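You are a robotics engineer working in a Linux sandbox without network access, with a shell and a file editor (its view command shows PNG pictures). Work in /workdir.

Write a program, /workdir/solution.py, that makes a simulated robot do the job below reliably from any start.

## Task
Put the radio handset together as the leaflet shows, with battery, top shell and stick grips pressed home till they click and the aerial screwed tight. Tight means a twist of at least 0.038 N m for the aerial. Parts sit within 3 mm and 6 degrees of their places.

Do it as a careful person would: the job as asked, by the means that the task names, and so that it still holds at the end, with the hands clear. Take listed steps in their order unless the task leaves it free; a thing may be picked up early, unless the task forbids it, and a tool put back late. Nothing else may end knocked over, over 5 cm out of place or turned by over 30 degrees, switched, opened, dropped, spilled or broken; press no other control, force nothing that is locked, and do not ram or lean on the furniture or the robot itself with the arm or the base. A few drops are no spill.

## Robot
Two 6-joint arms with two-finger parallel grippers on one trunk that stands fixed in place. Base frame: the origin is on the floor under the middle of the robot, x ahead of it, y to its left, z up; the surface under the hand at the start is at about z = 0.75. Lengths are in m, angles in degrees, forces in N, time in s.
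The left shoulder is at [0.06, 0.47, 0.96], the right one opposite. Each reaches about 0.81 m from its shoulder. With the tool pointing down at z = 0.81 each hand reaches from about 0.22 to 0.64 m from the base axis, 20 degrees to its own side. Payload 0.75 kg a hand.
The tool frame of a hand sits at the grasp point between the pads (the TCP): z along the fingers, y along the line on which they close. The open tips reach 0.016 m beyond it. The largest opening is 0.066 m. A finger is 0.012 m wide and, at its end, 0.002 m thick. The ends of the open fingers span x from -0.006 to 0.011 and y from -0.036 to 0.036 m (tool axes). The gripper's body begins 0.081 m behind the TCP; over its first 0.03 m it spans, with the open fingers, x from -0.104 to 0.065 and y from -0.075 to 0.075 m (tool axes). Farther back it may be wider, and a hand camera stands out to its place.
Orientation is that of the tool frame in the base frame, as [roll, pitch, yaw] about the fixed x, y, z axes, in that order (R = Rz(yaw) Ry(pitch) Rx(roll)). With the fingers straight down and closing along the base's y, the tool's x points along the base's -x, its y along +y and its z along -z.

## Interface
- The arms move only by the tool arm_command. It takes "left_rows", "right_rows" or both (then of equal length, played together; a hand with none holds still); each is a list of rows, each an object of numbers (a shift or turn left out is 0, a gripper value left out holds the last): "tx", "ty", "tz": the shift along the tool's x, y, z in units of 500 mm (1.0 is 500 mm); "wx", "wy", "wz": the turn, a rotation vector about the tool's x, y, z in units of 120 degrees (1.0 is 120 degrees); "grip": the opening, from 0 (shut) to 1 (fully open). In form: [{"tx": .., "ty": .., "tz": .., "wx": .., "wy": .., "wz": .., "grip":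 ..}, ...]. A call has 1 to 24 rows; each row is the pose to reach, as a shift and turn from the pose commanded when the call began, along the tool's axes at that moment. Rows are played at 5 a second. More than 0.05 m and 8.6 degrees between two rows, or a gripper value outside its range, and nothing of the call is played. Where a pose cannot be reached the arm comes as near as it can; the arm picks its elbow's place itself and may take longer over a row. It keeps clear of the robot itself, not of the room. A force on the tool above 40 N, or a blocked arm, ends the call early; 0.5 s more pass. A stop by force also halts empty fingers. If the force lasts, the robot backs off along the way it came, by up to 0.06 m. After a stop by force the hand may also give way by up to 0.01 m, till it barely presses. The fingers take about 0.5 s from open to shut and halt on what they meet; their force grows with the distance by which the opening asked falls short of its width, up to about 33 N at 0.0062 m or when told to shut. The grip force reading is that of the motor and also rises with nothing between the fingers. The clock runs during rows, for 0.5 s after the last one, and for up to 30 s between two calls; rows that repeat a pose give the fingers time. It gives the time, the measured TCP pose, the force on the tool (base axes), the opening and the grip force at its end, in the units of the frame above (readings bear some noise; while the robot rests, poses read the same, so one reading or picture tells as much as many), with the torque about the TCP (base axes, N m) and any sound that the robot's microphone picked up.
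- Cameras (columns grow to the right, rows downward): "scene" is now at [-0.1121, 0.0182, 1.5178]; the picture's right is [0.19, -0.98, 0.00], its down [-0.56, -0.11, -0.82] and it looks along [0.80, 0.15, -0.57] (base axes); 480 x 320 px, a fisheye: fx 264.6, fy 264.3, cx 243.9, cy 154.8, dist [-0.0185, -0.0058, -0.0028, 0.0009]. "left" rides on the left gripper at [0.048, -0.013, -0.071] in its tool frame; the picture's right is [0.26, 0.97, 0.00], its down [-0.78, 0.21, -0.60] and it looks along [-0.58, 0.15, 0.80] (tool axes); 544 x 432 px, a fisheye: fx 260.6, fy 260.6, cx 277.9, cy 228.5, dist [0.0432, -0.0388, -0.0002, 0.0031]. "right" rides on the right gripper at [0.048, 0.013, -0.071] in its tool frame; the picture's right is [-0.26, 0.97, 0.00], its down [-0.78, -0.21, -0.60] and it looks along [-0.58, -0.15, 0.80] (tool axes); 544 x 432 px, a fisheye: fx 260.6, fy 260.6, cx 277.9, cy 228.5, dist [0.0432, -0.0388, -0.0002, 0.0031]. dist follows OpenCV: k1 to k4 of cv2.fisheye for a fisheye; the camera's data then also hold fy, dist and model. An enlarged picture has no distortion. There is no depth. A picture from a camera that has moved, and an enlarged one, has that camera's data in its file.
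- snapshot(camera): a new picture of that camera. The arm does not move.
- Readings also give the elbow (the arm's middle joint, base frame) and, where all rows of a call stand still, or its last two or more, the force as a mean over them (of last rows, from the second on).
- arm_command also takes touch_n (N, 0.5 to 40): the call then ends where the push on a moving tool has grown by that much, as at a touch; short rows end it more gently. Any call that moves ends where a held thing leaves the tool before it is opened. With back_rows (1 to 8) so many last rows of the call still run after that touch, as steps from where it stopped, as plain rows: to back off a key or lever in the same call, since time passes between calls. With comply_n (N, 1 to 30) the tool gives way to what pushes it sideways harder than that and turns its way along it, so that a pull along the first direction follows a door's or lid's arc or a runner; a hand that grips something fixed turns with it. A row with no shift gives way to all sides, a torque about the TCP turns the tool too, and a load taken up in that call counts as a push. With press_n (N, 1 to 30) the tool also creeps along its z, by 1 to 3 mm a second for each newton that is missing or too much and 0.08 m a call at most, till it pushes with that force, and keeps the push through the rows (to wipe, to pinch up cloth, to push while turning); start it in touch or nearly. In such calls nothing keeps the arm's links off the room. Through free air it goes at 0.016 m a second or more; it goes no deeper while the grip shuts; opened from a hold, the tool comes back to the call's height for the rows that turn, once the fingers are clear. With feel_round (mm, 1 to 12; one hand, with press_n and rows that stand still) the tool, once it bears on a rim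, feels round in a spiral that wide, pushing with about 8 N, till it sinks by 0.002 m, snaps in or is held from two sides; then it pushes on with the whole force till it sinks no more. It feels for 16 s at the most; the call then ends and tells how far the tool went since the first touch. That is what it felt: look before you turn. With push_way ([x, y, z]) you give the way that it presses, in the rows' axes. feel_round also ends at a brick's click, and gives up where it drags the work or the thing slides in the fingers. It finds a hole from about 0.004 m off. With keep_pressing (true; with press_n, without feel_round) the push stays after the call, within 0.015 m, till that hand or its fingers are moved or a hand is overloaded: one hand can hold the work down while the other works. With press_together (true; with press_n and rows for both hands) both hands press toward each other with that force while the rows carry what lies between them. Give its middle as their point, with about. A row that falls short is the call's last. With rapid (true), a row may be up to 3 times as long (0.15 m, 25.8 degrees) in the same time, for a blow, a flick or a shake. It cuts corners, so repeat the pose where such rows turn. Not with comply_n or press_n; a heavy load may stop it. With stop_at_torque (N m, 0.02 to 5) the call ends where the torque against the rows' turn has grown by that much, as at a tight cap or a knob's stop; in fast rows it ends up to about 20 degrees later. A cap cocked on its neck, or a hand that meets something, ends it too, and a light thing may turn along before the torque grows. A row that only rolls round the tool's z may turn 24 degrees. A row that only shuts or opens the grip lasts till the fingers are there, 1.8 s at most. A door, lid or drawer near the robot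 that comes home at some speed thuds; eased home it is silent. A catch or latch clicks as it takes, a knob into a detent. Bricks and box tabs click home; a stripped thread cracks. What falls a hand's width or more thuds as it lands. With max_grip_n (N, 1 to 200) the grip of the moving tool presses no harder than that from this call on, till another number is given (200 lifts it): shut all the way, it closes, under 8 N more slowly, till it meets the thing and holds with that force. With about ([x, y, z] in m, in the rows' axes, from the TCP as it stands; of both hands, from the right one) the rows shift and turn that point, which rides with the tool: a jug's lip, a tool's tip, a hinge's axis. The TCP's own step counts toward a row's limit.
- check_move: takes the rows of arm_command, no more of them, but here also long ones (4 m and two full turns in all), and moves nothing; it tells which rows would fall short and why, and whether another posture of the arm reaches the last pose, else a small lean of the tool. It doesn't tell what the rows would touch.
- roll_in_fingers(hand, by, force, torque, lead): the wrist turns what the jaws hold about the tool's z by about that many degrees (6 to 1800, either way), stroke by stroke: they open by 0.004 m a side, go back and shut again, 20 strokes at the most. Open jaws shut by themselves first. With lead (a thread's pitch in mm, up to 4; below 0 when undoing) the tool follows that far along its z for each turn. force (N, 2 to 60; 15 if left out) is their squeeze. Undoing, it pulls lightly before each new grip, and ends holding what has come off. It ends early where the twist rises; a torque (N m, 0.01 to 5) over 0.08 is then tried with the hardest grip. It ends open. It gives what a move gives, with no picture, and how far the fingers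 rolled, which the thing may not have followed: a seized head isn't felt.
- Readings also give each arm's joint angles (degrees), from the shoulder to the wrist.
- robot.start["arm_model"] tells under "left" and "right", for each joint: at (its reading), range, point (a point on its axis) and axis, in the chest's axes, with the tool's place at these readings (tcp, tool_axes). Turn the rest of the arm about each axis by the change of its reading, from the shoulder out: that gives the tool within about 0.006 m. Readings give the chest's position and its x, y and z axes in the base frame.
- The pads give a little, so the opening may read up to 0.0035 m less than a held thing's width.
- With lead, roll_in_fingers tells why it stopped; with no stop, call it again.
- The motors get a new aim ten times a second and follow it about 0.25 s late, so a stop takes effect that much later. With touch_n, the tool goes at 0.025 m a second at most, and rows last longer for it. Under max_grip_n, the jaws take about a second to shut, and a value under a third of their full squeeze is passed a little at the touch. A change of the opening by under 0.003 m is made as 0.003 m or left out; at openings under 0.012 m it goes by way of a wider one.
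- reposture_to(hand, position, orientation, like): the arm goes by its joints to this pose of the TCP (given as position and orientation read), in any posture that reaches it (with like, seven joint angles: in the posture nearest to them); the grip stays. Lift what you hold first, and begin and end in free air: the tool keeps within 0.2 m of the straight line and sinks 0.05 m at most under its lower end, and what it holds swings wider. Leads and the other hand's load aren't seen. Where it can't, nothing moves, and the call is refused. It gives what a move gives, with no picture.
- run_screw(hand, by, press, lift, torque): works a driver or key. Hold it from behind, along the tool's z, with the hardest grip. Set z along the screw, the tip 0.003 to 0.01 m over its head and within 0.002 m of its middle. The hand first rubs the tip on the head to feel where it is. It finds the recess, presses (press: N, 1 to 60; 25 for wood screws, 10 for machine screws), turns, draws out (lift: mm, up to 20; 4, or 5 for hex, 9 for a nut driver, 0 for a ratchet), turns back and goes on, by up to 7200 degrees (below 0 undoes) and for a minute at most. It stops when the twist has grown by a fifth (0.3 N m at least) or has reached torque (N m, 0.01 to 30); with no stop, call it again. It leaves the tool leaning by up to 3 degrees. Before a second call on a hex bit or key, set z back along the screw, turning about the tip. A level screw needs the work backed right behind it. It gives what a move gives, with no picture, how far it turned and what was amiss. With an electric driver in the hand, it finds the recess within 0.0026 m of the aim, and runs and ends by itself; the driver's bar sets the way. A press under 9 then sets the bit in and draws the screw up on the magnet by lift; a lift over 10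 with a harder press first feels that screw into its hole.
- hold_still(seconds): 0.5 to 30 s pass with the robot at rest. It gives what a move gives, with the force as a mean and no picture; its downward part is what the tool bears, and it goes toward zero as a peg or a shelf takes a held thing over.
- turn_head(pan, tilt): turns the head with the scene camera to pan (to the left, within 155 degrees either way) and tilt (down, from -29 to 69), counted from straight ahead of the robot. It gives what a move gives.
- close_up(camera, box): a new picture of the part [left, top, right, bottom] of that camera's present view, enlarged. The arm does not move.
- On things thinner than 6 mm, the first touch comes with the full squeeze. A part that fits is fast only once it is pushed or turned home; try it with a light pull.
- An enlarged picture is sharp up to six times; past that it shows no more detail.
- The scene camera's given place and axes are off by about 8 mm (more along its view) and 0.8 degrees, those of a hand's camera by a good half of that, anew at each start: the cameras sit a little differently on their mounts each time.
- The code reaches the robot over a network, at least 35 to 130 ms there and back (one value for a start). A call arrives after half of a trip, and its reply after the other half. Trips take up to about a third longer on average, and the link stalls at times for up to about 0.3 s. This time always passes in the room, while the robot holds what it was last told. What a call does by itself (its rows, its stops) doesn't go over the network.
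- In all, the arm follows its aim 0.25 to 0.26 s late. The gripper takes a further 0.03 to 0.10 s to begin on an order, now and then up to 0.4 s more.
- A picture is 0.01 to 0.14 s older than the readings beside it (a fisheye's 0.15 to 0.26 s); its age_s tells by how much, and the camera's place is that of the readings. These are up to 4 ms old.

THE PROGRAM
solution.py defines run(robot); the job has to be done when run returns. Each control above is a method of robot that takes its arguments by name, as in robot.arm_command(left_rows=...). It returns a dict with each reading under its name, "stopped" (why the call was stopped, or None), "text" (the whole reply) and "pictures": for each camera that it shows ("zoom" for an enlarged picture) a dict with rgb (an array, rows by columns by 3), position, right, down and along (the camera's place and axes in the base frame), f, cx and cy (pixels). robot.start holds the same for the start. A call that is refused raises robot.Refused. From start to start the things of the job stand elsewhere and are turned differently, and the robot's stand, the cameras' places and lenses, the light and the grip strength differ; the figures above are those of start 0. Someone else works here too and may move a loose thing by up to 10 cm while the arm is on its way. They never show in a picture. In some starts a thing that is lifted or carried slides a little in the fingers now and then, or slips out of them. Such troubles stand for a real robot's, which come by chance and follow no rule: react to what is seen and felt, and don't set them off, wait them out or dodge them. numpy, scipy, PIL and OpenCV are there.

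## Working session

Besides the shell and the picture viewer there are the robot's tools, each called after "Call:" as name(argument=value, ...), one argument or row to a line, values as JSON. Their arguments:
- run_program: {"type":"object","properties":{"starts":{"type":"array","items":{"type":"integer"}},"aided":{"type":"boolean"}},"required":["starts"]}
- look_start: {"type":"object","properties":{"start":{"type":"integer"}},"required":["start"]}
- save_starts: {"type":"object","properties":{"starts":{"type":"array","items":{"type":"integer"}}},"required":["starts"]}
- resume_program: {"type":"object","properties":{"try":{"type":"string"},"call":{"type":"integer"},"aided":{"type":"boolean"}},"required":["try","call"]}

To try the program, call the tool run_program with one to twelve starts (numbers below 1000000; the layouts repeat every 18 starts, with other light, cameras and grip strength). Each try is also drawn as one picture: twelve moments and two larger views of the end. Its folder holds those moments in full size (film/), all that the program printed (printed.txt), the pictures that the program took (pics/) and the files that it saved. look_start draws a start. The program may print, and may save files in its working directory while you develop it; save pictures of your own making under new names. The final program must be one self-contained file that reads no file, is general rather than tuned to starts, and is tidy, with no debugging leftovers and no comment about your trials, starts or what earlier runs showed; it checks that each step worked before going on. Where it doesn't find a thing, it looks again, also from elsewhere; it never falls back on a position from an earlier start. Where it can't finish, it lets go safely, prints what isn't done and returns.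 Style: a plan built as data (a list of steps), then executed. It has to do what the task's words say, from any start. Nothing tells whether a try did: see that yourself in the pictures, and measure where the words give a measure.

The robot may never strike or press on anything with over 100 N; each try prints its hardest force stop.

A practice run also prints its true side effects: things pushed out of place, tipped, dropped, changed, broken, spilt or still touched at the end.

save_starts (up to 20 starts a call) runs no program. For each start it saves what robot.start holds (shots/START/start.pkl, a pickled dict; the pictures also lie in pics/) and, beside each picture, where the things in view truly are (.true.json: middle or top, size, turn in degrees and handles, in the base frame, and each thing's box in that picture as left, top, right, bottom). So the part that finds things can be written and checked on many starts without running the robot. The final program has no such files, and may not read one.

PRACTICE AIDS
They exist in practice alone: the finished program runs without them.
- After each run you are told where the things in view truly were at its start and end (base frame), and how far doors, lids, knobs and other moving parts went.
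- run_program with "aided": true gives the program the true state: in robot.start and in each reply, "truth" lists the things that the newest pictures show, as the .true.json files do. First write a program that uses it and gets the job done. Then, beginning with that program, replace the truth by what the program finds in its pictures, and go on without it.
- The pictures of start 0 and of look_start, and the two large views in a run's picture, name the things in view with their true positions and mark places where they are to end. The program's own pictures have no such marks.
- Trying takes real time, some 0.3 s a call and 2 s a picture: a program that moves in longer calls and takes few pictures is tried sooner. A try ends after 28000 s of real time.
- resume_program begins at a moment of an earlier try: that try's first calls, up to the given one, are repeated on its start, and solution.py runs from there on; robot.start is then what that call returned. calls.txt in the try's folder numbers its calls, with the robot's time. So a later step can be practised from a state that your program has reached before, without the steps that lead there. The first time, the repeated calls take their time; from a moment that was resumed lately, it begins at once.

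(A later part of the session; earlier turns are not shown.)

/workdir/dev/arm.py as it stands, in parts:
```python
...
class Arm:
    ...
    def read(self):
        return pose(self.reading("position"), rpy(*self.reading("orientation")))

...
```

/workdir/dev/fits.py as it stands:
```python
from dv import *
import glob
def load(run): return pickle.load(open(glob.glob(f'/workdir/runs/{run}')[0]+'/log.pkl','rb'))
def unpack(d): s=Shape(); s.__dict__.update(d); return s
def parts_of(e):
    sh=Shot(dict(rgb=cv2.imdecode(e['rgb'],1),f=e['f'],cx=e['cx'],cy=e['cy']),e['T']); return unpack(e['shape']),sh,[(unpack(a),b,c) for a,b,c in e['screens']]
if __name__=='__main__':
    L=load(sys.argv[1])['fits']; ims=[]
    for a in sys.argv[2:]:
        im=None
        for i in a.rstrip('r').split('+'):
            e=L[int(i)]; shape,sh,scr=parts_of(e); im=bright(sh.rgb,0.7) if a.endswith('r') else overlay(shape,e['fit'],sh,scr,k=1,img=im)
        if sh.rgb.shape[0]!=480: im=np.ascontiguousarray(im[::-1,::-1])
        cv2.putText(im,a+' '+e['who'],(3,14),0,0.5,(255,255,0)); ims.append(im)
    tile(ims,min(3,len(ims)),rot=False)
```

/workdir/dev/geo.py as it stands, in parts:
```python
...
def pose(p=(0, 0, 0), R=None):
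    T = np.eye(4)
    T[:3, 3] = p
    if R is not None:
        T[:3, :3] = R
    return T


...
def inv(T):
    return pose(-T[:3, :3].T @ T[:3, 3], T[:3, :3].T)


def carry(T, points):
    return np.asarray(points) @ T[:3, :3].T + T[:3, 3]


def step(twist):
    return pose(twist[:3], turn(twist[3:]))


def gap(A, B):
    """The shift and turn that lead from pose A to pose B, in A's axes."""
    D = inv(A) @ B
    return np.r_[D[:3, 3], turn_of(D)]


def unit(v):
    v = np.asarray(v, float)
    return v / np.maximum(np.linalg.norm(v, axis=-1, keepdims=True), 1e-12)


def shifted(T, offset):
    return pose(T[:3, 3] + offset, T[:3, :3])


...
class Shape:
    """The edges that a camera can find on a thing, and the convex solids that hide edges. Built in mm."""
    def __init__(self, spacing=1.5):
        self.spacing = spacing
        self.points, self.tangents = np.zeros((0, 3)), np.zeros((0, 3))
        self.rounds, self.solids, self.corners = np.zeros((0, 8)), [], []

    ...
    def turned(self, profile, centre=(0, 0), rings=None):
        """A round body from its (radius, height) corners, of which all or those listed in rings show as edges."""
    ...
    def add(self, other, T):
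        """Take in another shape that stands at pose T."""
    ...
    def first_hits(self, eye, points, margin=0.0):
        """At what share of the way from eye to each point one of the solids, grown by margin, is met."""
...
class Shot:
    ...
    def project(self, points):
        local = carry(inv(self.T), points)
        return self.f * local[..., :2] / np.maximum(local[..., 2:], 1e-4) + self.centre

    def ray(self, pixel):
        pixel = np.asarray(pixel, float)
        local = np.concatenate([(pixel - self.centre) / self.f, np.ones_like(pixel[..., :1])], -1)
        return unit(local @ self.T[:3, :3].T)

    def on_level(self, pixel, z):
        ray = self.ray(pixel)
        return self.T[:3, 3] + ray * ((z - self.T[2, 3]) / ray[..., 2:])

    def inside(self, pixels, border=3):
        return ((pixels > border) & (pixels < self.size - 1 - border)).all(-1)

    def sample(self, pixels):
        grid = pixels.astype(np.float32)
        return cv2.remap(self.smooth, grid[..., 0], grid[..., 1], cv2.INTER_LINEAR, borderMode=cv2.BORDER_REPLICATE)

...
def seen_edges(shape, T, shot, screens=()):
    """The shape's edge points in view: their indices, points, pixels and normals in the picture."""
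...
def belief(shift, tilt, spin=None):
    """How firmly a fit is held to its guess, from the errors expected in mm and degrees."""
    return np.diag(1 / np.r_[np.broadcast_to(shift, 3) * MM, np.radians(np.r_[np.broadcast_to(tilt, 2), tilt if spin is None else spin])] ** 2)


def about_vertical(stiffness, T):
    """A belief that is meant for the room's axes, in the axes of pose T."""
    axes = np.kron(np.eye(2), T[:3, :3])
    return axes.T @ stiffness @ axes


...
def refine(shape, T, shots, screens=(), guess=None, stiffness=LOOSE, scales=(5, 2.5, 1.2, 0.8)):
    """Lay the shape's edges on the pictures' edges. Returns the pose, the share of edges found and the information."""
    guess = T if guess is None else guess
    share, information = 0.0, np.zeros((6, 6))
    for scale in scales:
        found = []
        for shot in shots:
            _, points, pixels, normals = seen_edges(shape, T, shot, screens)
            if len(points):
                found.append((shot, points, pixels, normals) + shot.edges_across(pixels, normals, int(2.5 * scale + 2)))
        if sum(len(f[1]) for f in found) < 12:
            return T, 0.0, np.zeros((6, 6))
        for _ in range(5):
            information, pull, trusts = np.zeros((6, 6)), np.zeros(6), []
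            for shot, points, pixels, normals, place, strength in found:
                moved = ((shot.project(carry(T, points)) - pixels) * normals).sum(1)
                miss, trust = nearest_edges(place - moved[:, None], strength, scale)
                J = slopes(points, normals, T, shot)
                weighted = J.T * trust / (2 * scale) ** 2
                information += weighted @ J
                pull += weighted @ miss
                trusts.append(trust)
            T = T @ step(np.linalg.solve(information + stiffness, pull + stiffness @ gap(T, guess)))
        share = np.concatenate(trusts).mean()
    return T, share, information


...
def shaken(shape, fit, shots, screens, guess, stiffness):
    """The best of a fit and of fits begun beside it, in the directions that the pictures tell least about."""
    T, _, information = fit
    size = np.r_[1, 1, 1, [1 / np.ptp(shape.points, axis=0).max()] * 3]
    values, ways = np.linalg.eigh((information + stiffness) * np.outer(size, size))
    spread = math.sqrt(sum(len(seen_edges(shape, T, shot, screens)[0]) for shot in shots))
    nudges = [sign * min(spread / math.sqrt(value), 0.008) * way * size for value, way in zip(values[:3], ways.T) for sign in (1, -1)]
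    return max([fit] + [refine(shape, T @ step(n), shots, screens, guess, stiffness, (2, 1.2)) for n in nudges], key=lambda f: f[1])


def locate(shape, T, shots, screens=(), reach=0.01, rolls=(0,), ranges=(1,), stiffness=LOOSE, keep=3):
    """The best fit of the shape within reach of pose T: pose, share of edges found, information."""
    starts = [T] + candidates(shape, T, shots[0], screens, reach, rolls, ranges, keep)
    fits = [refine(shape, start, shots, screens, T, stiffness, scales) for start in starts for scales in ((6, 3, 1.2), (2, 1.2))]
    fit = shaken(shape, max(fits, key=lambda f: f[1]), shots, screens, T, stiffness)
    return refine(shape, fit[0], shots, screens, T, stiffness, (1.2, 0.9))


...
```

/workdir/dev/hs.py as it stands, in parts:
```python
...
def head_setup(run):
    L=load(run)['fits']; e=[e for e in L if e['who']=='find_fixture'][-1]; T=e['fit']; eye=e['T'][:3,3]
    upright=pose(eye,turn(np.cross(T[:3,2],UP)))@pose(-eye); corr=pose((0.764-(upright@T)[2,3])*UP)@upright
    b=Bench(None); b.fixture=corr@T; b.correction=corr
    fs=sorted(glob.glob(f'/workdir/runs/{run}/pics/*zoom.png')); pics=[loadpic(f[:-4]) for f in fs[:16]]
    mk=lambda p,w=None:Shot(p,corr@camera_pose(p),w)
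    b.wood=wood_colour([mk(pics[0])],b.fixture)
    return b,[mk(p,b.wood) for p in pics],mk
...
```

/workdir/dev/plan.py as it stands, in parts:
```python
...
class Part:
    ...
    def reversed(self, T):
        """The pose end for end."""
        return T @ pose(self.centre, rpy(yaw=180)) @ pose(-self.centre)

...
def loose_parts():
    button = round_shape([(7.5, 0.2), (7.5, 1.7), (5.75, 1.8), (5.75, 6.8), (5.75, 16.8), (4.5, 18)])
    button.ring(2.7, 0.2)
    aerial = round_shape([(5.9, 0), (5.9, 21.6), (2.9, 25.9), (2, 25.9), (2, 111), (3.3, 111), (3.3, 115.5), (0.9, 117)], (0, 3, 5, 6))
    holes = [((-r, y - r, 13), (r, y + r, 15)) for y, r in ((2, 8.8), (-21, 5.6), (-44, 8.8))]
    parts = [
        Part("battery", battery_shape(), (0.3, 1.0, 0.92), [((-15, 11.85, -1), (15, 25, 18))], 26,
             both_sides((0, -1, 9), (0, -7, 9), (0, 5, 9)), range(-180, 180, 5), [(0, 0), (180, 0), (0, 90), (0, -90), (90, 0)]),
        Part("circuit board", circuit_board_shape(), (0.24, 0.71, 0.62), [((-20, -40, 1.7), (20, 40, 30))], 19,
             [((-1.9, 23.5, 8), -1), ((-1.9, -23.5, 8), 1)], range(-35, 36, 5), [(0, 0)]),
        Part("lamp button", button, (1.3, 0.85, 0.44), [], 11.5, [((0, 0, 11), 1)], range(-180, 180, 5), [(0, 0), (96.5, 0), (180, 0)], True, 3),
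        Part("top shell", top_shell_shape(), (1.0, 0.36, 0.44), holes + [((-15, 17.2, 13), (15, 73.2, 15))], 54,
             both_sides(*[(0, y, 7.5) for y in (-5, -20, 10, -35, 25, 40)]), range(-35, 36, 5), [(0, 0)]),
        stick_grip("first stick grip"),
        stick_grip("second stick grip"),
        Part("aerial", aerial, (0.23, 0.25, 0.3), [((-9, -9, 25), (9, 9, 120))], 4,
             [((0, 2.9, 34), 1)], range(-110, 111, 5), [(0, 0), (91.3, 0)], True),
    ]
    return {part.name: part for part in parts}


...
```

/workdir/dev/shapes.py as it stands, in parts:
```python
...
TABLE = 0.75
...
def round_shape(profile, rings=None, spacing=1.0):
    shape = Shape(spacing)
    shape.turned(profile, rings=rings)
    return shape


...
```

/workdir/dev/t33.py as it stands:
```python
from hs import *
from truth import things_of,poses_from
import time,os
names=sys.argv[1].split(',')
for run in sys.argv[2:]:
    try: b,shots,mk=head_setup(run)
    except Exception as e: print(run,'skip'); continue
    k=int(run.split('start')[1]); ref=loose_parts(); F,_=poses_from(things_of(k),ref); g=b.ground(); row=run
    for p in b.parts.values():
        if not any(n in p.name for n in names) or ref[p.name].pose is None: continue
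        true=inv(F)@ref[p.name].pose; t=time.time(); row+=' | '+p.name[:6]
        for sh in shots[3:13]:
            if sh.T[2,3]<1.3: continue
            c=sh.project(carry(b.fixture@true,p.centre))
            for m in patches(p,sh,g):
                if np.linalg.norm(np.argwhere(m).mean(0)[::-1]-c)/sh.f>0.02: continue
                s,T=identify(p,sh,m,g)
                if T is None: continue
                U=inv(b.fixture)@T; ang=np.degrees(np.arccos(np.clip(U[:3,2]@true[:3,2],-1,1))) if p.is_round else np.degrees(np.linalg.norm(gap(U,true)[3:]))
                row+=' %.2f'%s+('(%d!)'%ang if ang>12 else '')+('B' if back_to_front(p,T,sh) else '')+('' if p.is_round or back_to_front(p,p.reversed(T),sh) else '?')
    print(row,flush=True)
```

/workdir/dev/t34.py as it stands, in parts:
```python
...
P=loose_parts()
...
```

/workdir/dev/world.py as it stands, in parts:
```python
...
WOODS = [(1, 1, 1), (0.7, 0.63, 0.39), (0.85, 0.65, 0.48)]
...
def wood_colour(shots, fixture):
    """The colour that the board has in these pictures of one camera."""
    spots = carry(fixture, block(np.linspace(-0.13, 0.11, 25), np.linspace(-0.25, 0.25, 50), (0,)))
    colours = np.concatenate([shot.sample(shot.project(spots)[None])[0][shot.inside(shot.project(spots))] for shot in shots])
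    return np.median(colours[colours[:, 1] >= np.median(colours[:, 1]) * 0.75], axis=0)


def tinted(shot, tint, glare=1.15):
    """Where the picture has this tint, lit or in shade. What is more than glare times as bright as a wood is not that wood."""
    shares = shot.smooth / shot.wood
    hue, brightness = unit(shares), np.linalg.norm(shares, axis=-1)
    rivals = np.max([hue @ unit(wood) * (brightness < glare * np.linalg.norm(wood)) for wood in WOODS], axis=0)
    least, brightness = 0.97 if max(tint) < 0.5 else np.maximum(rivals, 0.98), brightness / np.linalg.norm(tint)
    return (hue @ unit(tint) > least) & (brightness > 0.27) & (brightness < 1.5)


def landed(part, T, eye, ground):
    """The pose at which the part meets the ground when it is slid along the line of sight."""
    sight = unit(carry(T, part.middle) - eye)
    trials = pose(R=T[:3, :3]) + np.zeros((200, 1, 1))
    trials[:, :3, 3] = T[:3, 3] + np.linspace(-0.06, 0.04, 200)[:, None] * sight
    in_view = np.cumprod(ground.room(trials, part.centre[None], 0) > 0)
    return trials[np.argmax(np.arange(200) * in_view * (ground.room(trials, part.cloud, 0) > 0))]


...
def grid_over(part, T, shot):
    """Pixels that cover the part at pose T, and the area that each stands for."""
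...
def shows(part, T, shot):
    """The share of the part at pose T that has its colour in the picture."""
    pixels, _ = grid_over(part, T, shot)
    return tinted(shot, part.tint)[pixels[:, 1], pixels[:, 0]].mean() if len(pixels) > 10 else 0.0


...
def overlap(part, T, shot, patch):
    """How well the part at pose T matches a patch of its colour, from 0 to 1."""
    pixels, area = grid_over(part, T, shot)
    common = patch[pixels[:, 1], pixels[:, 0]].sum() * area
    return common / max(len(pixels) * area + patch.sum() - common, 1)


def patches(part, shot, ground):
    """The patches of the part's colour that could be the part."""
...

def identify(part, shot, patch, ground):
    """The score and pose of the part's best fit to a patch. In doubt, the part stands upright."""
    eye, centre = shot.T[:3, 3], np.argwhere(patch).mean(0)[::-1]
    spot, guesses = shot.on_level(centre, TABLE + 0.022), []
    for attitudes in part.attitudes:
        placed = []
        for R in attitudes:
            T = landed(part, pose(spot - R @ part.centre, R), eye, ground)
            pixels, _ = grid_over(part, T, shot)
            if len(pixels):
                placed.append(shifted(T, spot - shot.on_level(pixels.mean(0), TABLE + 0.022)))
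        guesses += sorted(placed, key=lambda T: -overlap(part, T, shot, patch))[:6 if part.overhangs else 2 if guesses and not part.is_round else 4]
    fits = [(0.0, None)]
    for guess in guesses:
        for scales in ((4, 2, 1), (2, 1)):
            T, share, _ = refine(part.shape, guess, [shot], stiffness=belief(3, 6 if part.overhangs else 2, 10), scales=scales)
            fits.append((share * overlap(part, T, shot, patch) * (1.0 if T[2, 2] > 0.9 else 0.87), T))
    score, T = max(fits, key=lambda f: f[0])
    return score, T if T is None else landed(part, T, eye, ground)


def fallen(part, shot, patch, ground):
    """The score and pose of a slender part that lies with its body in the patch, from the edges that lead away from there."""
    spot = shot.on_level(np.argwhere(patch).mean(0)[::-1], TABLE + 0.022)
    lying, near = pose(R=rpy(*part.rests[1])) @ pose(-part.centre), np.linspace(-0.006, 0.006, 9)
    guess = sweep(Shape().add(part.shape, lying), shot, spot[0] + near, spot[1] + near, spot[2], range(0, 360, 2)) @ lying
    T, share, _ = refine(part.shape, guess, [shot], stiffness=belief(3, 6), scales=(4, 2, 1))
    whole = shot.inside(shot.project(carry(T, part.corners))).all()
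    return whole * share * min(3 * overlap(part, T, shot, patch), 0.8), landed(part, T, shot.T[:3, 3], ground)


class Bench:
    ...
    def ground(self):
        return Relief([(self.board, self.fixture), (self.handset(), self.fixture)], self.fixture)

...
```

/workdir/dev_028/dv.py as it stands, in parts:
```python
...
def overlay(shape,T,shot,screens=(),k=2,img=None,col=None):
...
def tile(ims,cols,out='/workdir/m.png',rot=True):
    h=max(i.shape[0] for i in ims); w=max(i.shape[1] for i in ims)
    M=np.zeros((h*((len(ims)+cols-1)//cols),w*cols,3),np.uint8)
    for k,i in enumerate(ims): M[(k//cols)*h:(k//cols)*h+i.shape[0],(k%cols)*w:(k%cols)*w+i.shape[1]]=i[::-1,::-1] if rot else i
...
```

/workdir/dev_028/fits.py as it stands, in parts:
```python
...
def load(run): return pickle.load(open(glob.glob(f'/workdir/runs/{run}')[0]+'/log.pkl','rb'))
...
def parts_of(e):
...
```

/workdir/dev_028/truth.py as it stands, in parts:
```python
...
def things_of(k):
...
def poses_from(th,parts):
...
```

View /workdir/m.png

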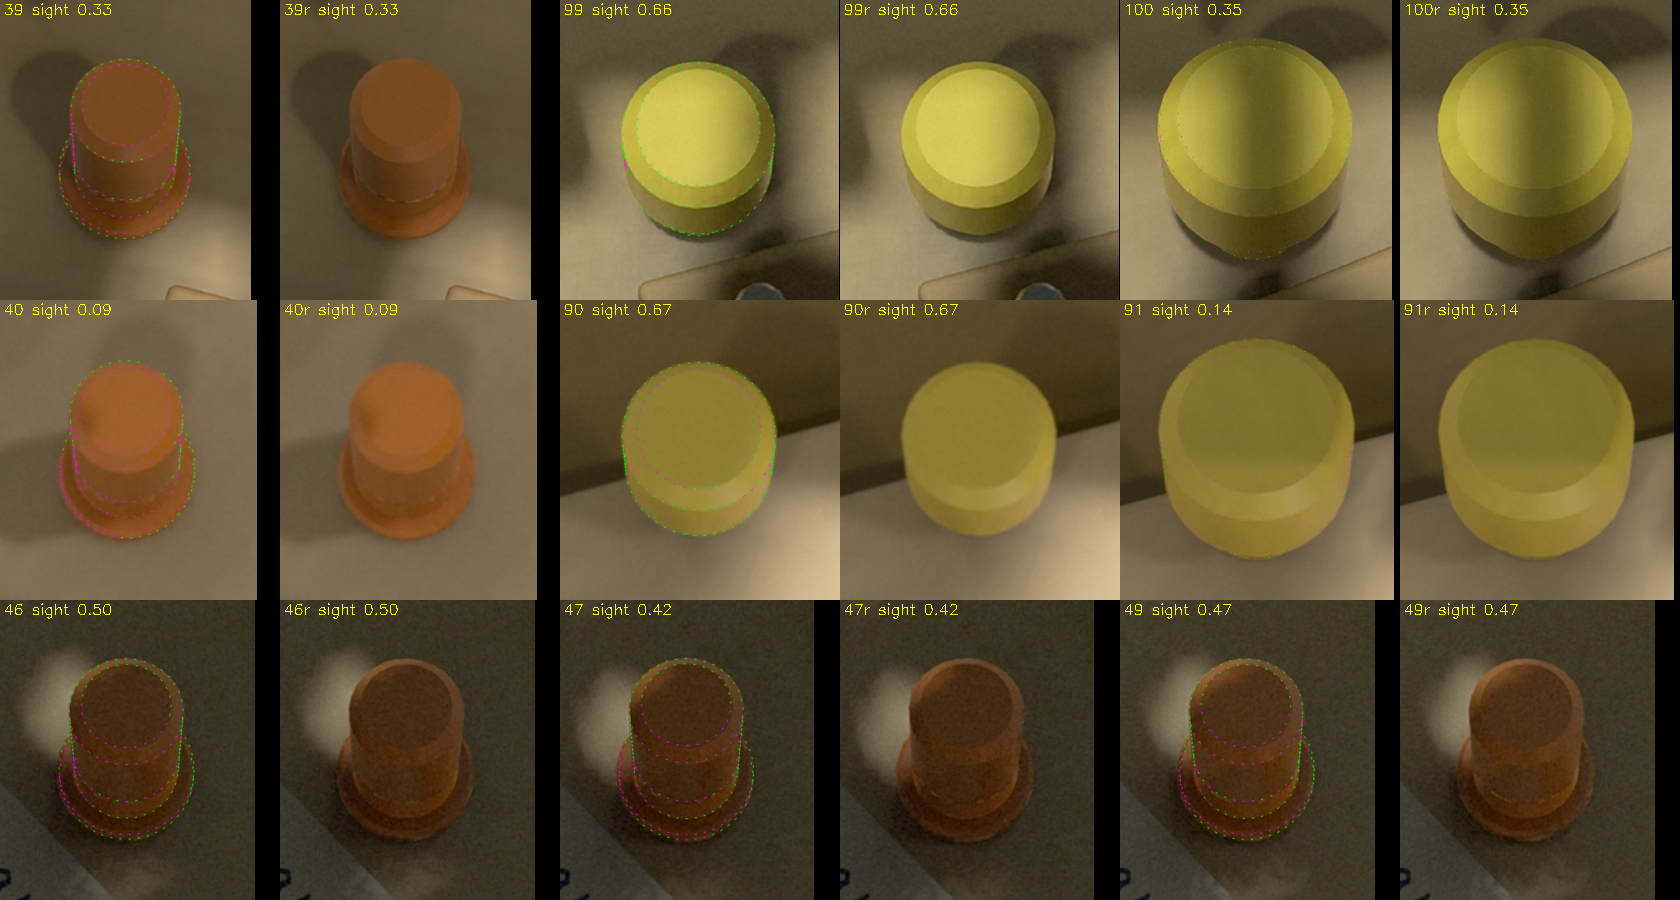

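```bash
cd /workdir/dev; cat > t35.py <<'E'
from fits import *
def stats(e):
    shape,sh,scr=parts_of(e); _,pts,px,nr=seen_edges(shape,e['fit'],sh,scr)
    if len(px)<12: return None
    rng=np.random.default_rng(0); P=rng.uniform(10,sh.size-10,(1500,2)); a=rng.uniform(0,6.28,1500); N=np.c_[np.cos(a),np.sin(a)]
    def slope(P,N,offs):
        across=P[:,None]+offs[None,:,None]*N[:,None]; along=N[:,None,::-1]*(-1,1)
        prof=sum(sh.sample(across+k*along) for k in(-3,-1.5,0,1.5,3))/5; ch=(prof[:,2:]-prof[:,:-2])/2
        return np.sqrt((ch**2).mean(-1)+3*ch.var(-1)),prof.mean((1,2))
    n,_=slope(P,N,np.arange(-1,2)); s,b=slope(px,nr,np.arange(-4,5)); top=s.max(1)
    k=top>np.percentile(top,70); width=np.median(s[k].sum(1)/top[k])
    return sh.f,np.percentile(n,30),np.percentile(n,50),np.percentile(top,25),np.median(top),np.percentile(top,75),np.median(b),width
for a in sys.argv[1:]:
    if 'start' in a: L=load(a)['fits']; continue
    e=L[int(a)]; print(a,e['who'][:6],'%.2f'%e['share'],'f %d noise %.2f %.2f edge %.1f %.1f %.1f bright %d width %.1f'%stats(e))
E
python3 t35.py 036_start218 3 7 9 10 39 99 100 036_start220 3 8 10 11 40 90 91 036_start228 3 7 9 10 46 47 49 036_start217 3 7 9 10 036_start224 3 7 9 10
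```

```text
3 calibr 0.69 f 307 noise 0.30 0.54 edge 4.8 7.4 10.8 bright 32 width 3.8
7 sight 0.75 f 561 noise 0.18 0.28 edge 8.1 13.3 15.8 bright 46 width 3.5
9 regard 0.69 f 481 noise 0.19 0.33 edge 7.0 10.8 14.3 bright 38 width 3.1
10 find_h 0.65 f 481 noise 0.19 0.33 edge 3.3 4.9 7.0 bright 27 width 3.3
39 sight 0.33 f 866 noise 0.17 0.25 edge 3.2 4.8 7.7 bright 42 width 4.0
99 sight 0.66 f 953 noise 0.27 0.38 edge 10.2 13.8 18.2 bright 71 width 3.8
100 sight 0.35 f 1680 noise 0.27 0.40 edge 4.5 6.5 14.0 bright 78 width 3.5
3 calibr 0.61 f 316 noise 0.35 0.59 edge 4.8 6.8 10.5 bright 45 width 4.2
8 sight 0.60 f 616 noise 0.21 0.34 edge 7.4 9.9 18.5 bright 52 width 4.0
10 regard 0.68 f 521 noise 0.23 0.38 edge 6.3 8.9 13.5 bright 43 width 3.9
11 find_h 0.57 f 521 noise 0.23 0.38 edge 3.1 4.4 6.4 bright 37 width 4.1
40 sight 0.09 f 909 noise 0.18 0.25 edge 3.4 7.1 9.4 bright 59 width 4.3
90 sight 0.67 f 929 noise 0.20 0.28 edge 4.2 10.0 14.8 bright 73 width 4.1
91 sight 0.14 f 1645 noise 0.17 0.24 edge 3.1 8.2 11.7 bright 65 width 4.0
3 calibr 0.71 f 307 noise 0.36 0.60 edge 5.2 7.8 12.0 bright 38 width 3.7
7 sight 0.81 f 586 noise 0.25 0.36 edge 7.9 11.2 15.5 bright 42 width 3.4
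9 regard 0.78 f 517 noise 0.28 0.44 edge 10.8 15.2 19.6 bright 47 width 3.5
10 find_h 0.73 f 517 noise 0.28 0.44 edge 6.7 13.1 19.4 bright 86 width 3.2
46 sight 0.50 f 917 noise 0.33 0.44 edge 3.5 4.6 7.0 bright 24 width 3.7
47 sight 0.42 f 915 noise 0.31 0.43 edge 3.4 4.8 7.2 bright 25 width 3.7
49 sight 0.47 f 917 noise 0.33 0.46 edge 3.7 5.4 7.8 bright 28 width 3.7
3 calibr 0.62 f 306 noise 0.48 0.69 edge 4.5 6.9 9.7 bright 42 width 4.1
7 sight 0.73 f 555 noise 0.40 0.55 edge 8.4 15.1 33.6 bright 95 width 3.9
9 regard 0.64 f 468 noise 0.42 0.59 edge 5.5 7.5 10.7 bright 30 width 3.7
10 find_h 0.57 f 468 noise 0.42 0.59 edge 2.6 4.0 5.1 bright 22 width 3.8
3 calibr 0.67 f 299 noise 0.51 0.76 edge 6.1 9.6 15.5 bright 56 width 3.8
7 sight 0.78 f 556 noise 0.43 0.61 edge 9.6 11.3 14.5 bright 46 width 3.5
9 regard 0.70 f 450 noise 0.45 0.65 edge 11.5 20.9 40.6 bright 101 width 3.4
10 find_h 0.75 f 450 noise 0.45 0.65 edge 8.7 15.7 25.4 bright 97 width 3.3
```

```bash
cd /workdir/dev; python3 - <<'E'
s=open('geo.py').read()
s=s.replace('''        self.spacing = spacing
''','''        self.spacing, self.freedoms = spacing, 6
''')
s=s.replace('''            T = T @ step(np.linalg.solve(information + stiffness, pull + stiffness @ gap(T, guess)))
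''','''            n = shape.freedoms
            change = np.linalg.solve((information + stiffness)[:n, :n], (pull + stiffness @ gap(T, guess))[:n])
            T = T @ step(np.r_[change, np.zeros(6 - n)])
''')
s=s.replace('''    values, ways = np.linalg.eigh((information + stiffness) * np.outer(size, size))
''','''    locked = np.diag(1e12 * (np.arange(6) >= shape.freedoms))
    values, ways = np.linalg.eigh((information + stiffness + locked) * np.outer(size, size))
''')
open('geo.py','w').write(s)
s=open('shapes.py').read()
s=s.replace('''    shape = Shape(spacing)
    shape.turned(profile, rings=rings)
''','''    """A body of which no picture tells the turn about its axis."""
    shape = Shape(spacing)
    shape.turned(profile, rings=rings)
    shape.freedoms = 5
''')
open('shapes.py','w').write(s)
E
cat > t36.py <<'E'
from fits import *
from world import *
P=loose_parts(); np.set_printoptions(precision=1)
for run in sys.argv[1:]:
    L=load(run)['fits']; row=run
    for i,e in enumerate(L):
        if e['who']!='sight': continue
        shape,sh,scr=parts_of(e)
        p=([p for p in P.values() if len(p.shape.points)==len(shape.points)]+[P['aerial']])[0]
        if not p.is_round: continue
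        g=e['guess']; stands=abs(g[2,2])>0.999
        r=locate(p.shape,g,[sh],scr,0.005,(0,),(0.94,1,1.06),about_vertical(belief((15,15,6),0.2 if stands else 3,15),g))
        row+=' %s%d %.2f>%.2f'%(p.name[0],i,e['share'],r[1])
    print(row[:400],flush=True)
E
python3 t36.py 036_start218 036_start220 036_start228 036_start217 036_start224
```

```text
036_start218 l39 0.33>0.56 l40 0.54>0.54 l41 0.57>0.57 f80 0.68>0.68 f81 0.70>0.70 f99 0.66>0.85 f100 0.35>0.66 f101 0.41>0.79 f102 0.33>0.63 f103 0.65>0.84 f104 0.35>0.66 f105 0.48>0.81 f106 0.16>0.74 f107 0.56>0.82 f108 0.31>0.63 f109 0.51>0.85 f110 0.52>0.66 a128 0.82>0.82 a129 0.82>0.83 a130 0.83>0.81
036_start220 l40 0.09>0.53 l41 0.53>0.53 l42 0.48>0.48 f90 0.67>0.67 f91 0.14>0.60 f92 0.68>0.68 f93 0.13>0.63 f94 0.69>0.69 f95 0.24>0.62 f96 0.67>0.67 f97 0.19>0.57 f98 0.69>0.69 f99 0.19>0.61 f100 0.67>0.67 f101 0.15>0.59 f102 0.68>0.68 f103 0.16>0.60 f104 0.69>0.69 f105 0.56>0.56 f123 0.68>0.68 f124 0.24>0.70 f125 0.68>0.68 f126 0.69>0.69 a144 0.85>0.85 a145 0.86>0.87 a146 0.86>0.85
036_start228 l46 0.50>0.61 l47 0.42>0.63 l48 0.47>0.61 l49 0.47>0.63 l50 0.61>0.68 l51 0.60>0.59
036_start217 l35 0.60>0.60 l36 0.53>0.53 l39 0.76>0.76 l40 0.66>0.66 f85 0.72>0.72 f86 0.47>0.59 f104 0.78>0.78 f105 0.66>0.72 a138 0.58>0.58 a139 0.66>0.67 a140 0.73>0.73
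036_start224 l44 0.64>0.63 l45 0.62>0.61 f93 0.03>0.03 f94 0.82>0.81 f95 0.80>0.81 f113 0.91>0.90 f114 0.92>0.92 a138 0.85>0.85 a139 0.73>0.76 a140 0.84>0.83
```

```bash
cd /workdir/dev; cat > t37.py <<'E'
from fits import *
from world import *
P=loose_parts()
for run in sys.argv[1:]:
    L=load(run)['fits']; row=run[-3:]; cal=[]; wood=None; seen=set()
    for i,e in enumerate(L):
        if e['who']=='find_fingers': cal=[]
        if e['who']=='calibrate':
            _,sh,_=parts_of(e); sh.T=e['guess']@inv(e['fit'])@sh.T; cal.append(sh); wood=wood_colour(cal,e['guess'])
        if e['who']=='sight':
            shape,sh,_=parts_of(e); sh.wood=wood
            p=([p for p in P.values() if len(p.shape.points)==len(shape.points)]+[P['aerial']])[0]
            s=shows(p,e['fit'],sh)
            if s<0.35 and (p.name,round(s,1)) not in seen:
                seen.add((p.name,round(s,1)))
                px,_=grid_over(p,e['fit'],sh); c=sh.smooth[px[:,1],px[:,0]]/wood
                row+=' | %s%d e%.2f s%.2f b%.2f h%.3f'%(p.name[0],i,e['share'],s,np.median(np.linalg.norm(c,axis=1))/np.linalg.norm(p.tint),np.median(unit(c)@unit(p.tint)))
    print(row[:330])
E
python3 t37.py $(cd ../runs; ls -d 035_* 036_*); cat > t38.py <<'E'
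from hs import *
b,shots,mk=head_setup('036_start225'); g=b.ground(); p=b.parts['battery']; ims=[]
for k in range(3,8):
    sh=shots[k]
    for m in patches(p,sh,g):
        s,T=identify(p,sh,m,g)
        if s>0.1:
            print(k,round(s,2),np.round((inv(b.fixture)@T)[:3,3]*1e3),Rotation.from_matrix(T[:3,:3]).as_euler('xyz',degrees=True).round())
            ys,xs=np.nonzero(m); sl=(slice(max(ys.min()-25,0),ys.max()+25),slice(max(xs.min()-25,0),xs.max()+25)); im=sh.rgb.copy(); a=overlay(p.shape,T,sh,k=1)[sl]; im[m]=(0,0,255)
            ims+=[cv2.resize(a,(250,250),interpolation=cv2.INTER_CUBIC),cv2.resize(im[sl],(250,250),interpolation=cv2.INTER_NEAREST)]
tile(ims,6,rot=False)
E
python3 t38.py
```

```text
203 | l35 e0.68 s0.09 b0.24 h0.995 | t59 e0.37 s0.25 b0.95 h0.910 | f96 e0.72 s0.12 b0.26 h0.991
204 | b7 e0.06 s0.00 b0.41 h0.908 | c22 e0.86 s0.15 b1.60 h0.973 | c23 e0.84 s0.18 b1.73 h0.976
206 | b8 e0.68 s0.30 b0.39 h0.972
208 | f77 e0.52 s0.15 b0.34 h0.996 | f104 e0.81 s0.35 b0.42 h0.990
215 | f150 e0.83 s0.27 b0.59 h0.983
217 | c21 e0.79 s0.13 b1.70 h0.971 | c22 e0.78 s0.17 b1.77 h0.974 | t69 e0.97 s0.32 b1.30 h0.956
218 | c25 e0.84 s0.20 b1.92 h0.971
220 | b7 e0.22 s0.00 b0.54 h0.920
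223 | b7 e0.02 s0.00 b0.91 h0.913
224 | c30 e0.84 s0.13 b1.81 h0.972 | c31 e0.84 s0.18 b1.70 h0.975 | t75 e0.96 s0.10 b1.54 h0.948 | f93 e0.03 s0.00 b0.45 h0.944
225
228 | b8 e0.71 s0.34 b0.27 h0.985 | c23 e0.87 s0.34 b1.52 h0.976 | l46 e0.50 s0.02 b0.17 h0.995 | l48 e0.47 s0.05 b0.16 h0.994 | l50 e0.61 s0.17 b0.23 h0.996 | t75 e0.97 s0.28 b1.38 h0.969
3 0.71 [85. 49.  0.] [  0.  -0. -42.]
3 0.34 [ 29. 175.   9.] [1. 1. 1.]
4 0.71 [85. 49.  0.] [  0.  -0. -42.]
5 0.32 [76. 40.  1.] [ -3.  -0. 140.]
5 0.16 [ 18. 140.  25.] [-180.    4.  -89.]
6 0.32 [76. 40.  1.] [ -3.  -0. 140.]
6 0.16 [ 18. 140.  25.] [-180.    4.  -89.]
7 0.62 [85. 49.  1.] [ -0.  -1. -42.]
7 0.25 [ 29. 160.   9.] [  -2.   -0. -178.]
```

View /workdir/m.png

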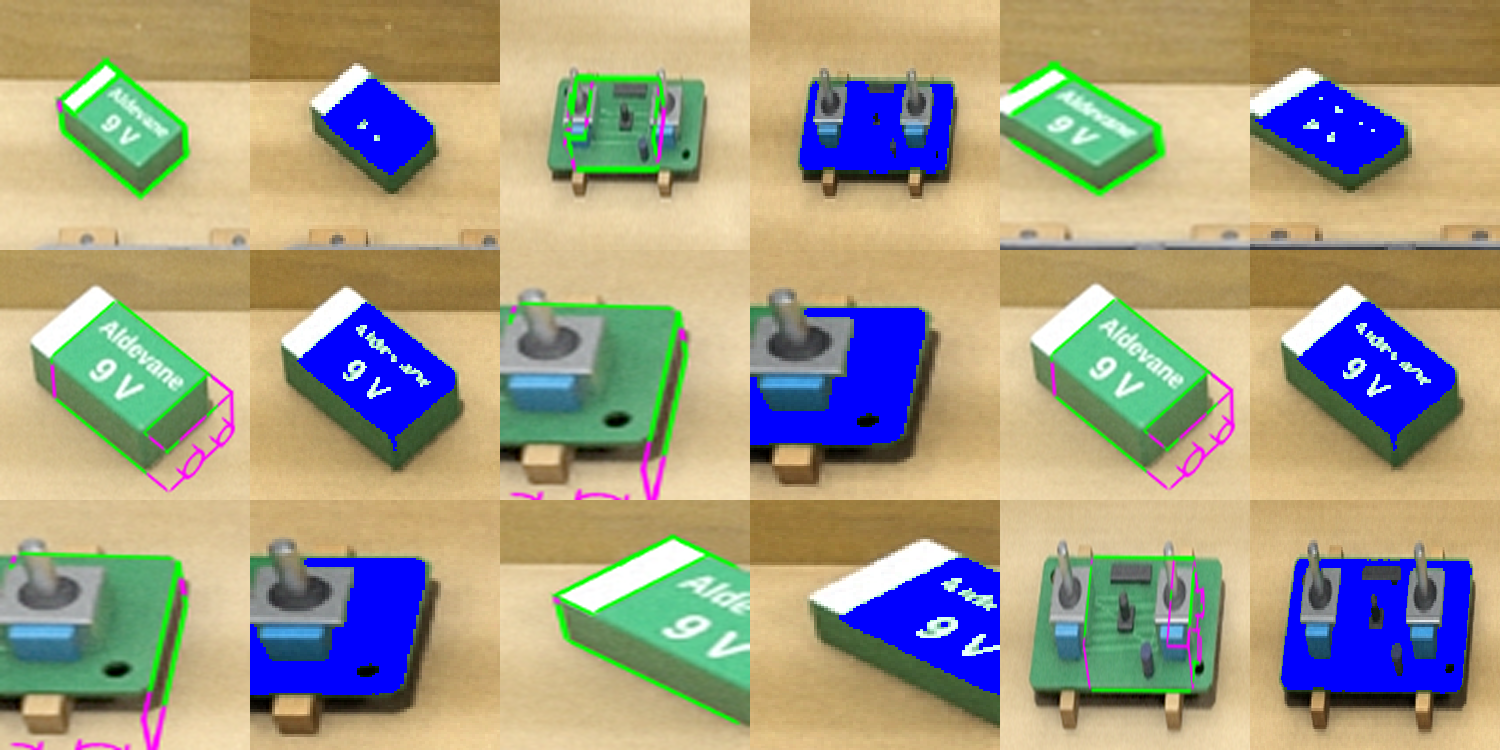

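```bash
cd /workdir/dev; cat > t39.py <<'E'
from hs import *
from truth import things_of,poses_from
np.set_printoptions(precision=2)
for run in sys.argv[1:]:
    b,shots,mk=head_setup(run); k=int(run.split('start')[1]); ref=loose_parts(); F,_=poses_from(things_of(k),ref)
    p=b.parts['battery']; T=b.fixture@inv(F)@ref['battery'].pose
    for sh in shots[3:5]:
        if not sh.inside(sh.project(carry(T,p.corners))).all(): continue
        T=refine(p.shape,T,[sh],stiffness=belief(2,0.5,2))[0]; px,_=grid_over(p,T,sh); eye=carry(inv(T),sh.T[:3,3]); rays=sh.ray(px)@T[:3,:3]*2
        z=(eye+p.shape.first_hits(eye,eye+rays)[:,None]*rays)[:,2]; c=sh.smooth[px[:,1],px[:,0]]/sh.wood; out=run[-3:]
        for m in (z>0.0169,(z>0.004)&(z<0.013)):
            out+=' | %s h %.3f %.3f'%(np.median(c[m],0),*np.percentile(unit(c[m])@unit(p.tint),[25,50]))
        print(out); break
E
python3 t39.py $(cd ../runs; ls -d 035_* 036_*)
```

```text
203 | [0.36 1.03 0.93] h 0.990 0.999 | [0.54 0.79 0.69] h 0.963 0.966
204 | [0.36 1.02 0.93] h 0.992 0.999 | [0.28 0.46 0.37] h 0.966 0.973
206 | [0.42 1.04 0.99] h 0.988 0.998 | [0.3  0.55 0.47] h 0.979 0.985
208 | [0.42 0.98 0.97] h 0.987 0.995 | [0.22 0.44 0.33] h 0.981 0.985
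215 | [0.38 1.02 0.96] h 0.990 0.998 | [0.3  0.52 0.48] h 0.979 0.982
217 | [0.37 0.99 0.9 ] h 0.989 0.998 | [0.49 0.81 0.73] h 0.968 0.978
218 | [0.44 1.01 1.01] h 0.988 0.995 | [0.24 0.49 0.38] h 0.977 0.983
220 | [0.41 1.   0.97] h 0.990 0.997 | [0.21 0.48 0.37] h 0.986 0.989
223 | [0.4  1.02 0.97] h 0.989 0.998 | [0.27 0.53 0.41] h 0.977 0.982
224 | [0.39 1.02 0.96] h 0.990 0.998 | [0.3  0.51 0.44] h 0.976 0.981
225 | [0.38 0.96 0.91] h 0.991 0.998 | [0.28 0.46 0.35] h 0.966 0.973
228 | [0.4  1.01 0.95] h 0.988 0.997 | [0.57 0.88 0.81] h 0.974 0.975
```

```bash
cd /workdir/dev; python3 - <<'E'
s=open('plan.py').read()
s=s.replace("(0.3, 1.0, 0.92), [((-15, 11.85, -1), (15, 25, 18))], 26,","(0.4, 1.0, 0.92), [((-15, 11.85, 12), (15, 25, 18))], 26,")
s=s.replace("[(0, 0), (180, 0), (0, 90), (0, -90), (90, 0)]","[(0, 0), (180, 0), (0, 90), (0, -90), (90, 0), (-90, 0)]")
open('plan.py','w').write(s)
s=open('world.py').read()
a=s.index("def tinted("); b=s.index("def landed(")
s=s[:a]+'''def tinted(shot, tint, glare=1.15):
    """Where the picture has this tint, lit or in shade. What is more than glare times as bright as a wood is not that wood."""
    shares = shot.smooth / shot.wood
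    hue, brightness = unit(shares), np.linalg.norm(shares, axis=-1)
    rivals = np.max([hue @ unit(wood) * (brightness < glare * np.linalg.norm(wood)) for wood in WOODS], axis=0)
    least = min((1 + (unit(WOODS) @ unit(tint)).max()) / 2, 0.98)
    least, darkest, brightest = (0.97, 0.27, 1.5) if max(tint) < 0.5 else (np.maximum(rivals, least), 0.13, 2)
    brightness = brightness / np.linalg.norm(tint)
    return (hue @ unit(tint) > least) & (brightness > darkest) & (brightness < brightest)


'''+s[b:]
a=s.index("def identify("); b=s.index("def fallen(")
s=s[:a]+'''def identify(part, shot, patch, ground):
    """The score and pose of the part's best fit to a patch. In doubt, the part stands upright."""
    def scored(T, share, _):
        return share * overlap(part, T, shot, patch) * (1.0 if T[2, 2] > 0.9 else 0.87), T

    eye, spot = shot.T[:3, 3], shot.on_level(np.argwhere(patch).mean(0)[::-1], TABLE + 0.022)
    stiffness, fits = belief(3, 6 if part.overhangs else 2, 10), []
    for attitudes in part.attitudes:
        guesses = []
        for R in attitudes:
            T = landed(part, pose(spot - R @ part.centre, R), eye, ground)
            pixels, _ = grid_over(part, T, shot)
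            if len(pixels):
                guesses.append(shifted(T, spot - shot.on_level(pixels.mean(0), TABLE + 0.022)))
        guesses = sorted(guesses, key=lambda T: -overlap(part, T, shot, patch))[:2 if fits and not part.is_round else 4]
        tried = [scored(*refine(part.shape, T, [shot], stiffness=stiffness, scales=scales)) for T in guesses for scales in ((4, 2, 1), (2, 1))]
        if tried and not fits and not part.is_round:
            best = max(tried, key=lambda f: f[0])[1]
            tried += [scored(*locate(part.shape, T, [shot], reach=0.014, rolls=(-4, 0, 4), stiffness=stiffness, keep=2)) for T in (best, part.reversed(best))]
        fits += tried
    score, T = max(fits, key=lambda f: f[0], default=(0.0, None))
    return score, T if T is None else landed(part, T, eye, ground)


'''+s[b:]
open('world.py','w').write(s)
E
time python3 t33.py battery,shell,board,lamp,first,aerial $(cd ../runs; ls -d 029_* 035_* 036_*) | sed 's/_start//; s/ 0\./ ./g'
```

```text
02918 | batter .81 .85 .86 | circui .58 .60 .62 | lamp b .61 .58 .70 .65 | top sh .74 .76 .81 | first  .46 .45 .54 .53 | aerial .77 .78 .78 .79
02919 | batter .71 .69 .69 .69 | circui .61 .67 .65 .66 | lamp b .54(95!) .51(14!) .51(14!) | top sh .81 .86 .87 | first  .52 .69 .69 | aerial .70 .65 .65 .64
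02921 | batter .59 .59 .57 .57 | circui .57 .60 .64 | lamp b .30 .46 | top sh .70 .83 .84 | first  .57 .63 .62 .62 | aerial .64 .73 .73 .73
02929 | batter .82 .76 .78 | circui .55 .61 .63 .64 | lamp b .57 .63 .61 .65 | top sh .82 .90 .89 | first  .58 .73 .70 | aerial .77 .80 .79 .80
035203 | batter .67 .65 .86 | circui .60 .68 .65 | lamp b .64 .63 .70 | top sh .81 .90 | first  .53 .66 .64 .67 | aerial .66 .70 .73 .73 .71
035204 | batter .66 .65 .68 .70 .65 | circui .60 .69 .71 .71 .68 .70 | lamp b .64 .72 .74 .73 .73 | top sh .80 .87 .88 | first  .57 .67 .66 .67 .68 .67 | aerial .73 .66 .70 .66
035206 | batter .80 .78 .79 .81 | circui .63 .64 .65 | lamp b .62 .71 .71 | top sh .83 .90 .90 | first  .50 .51 .65 .64 | aerial .69 .74 .71 .72
035208 | batter .66 .72 .72 | circui .59 .61 .66 | lamp b .59 .68 | top sh .82 .89 .87 | first  .42 .51 .54 | aerial .72 .72 .72 .72
036215 | batter .81 .79 .78 .77 | circui .59 .64 | lamp b .62 .69 .71 .67 .69 | top sh .84 .90 .90 .89 | first  .46 .49 .67 .62 .67 | aerial .74 .76 .74 .74 .73
036217 | batter .71 .72 .71 .70 | circui .60 .63 .63 .64 .78 | lamp b .43(95!) .47(95!) .46(14!) .44(14!) | top sh .80 .87 .86 | first  .52 .66 .66 | aerial .65 .64 .63 .64
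036218 | batter .79 .81 .81 .81 | circui .58 .60 .63 | lamp b .58 .57 .65 .63 .65 .65 | top sh .82(12!) .87(12!) .87(12!) | first  .54 .55 .60 .59 .60 | aerial .73 .67 .68
036220 | batter .78 .79 .83 | circui .59 .65 .67 .64 | lamp b .59 .65 | top sh .77(14!) .91(15!) .88(15!) | first  .60 .64 .66 .66 | aerial .77 .73 .75
036223 | batter .80 .80 .81 | circui .61 .63 .62 | lamp b .59 .61 .59 .62 | top sh .78 .85 .53 .84 | first  .66 .58 .70 | aerial .66 .66 .66 .69 .65
036224 | batter .80 .80 .78 .79 | circui .65 .64 .61 | lamp b .64 .74 .72 | top sh .83 .90 .89 | first  .52 .55(90!) .66 .66 | aerial .74 .71 .73 .69
036225 | batter .80 .82 .80 .81 .79 .82 | circui .58 .68 .63 .61 | lamp b .53 .66 | top sh .73 .86 | first  .55 .71 .73 .70 .72 | aerial .74 .82 .75
036228 | batter .70 .73 .73 .73 | circui .59 .69 .71 | lamp b .48 .47 .55 | top sh .77 .86 .85 .85 | first  .58 .72 .69 .71 | aerial .72 .68 .73 .71
real	4m55.118s
user	4m58.030s
sys	0m1.156s
```

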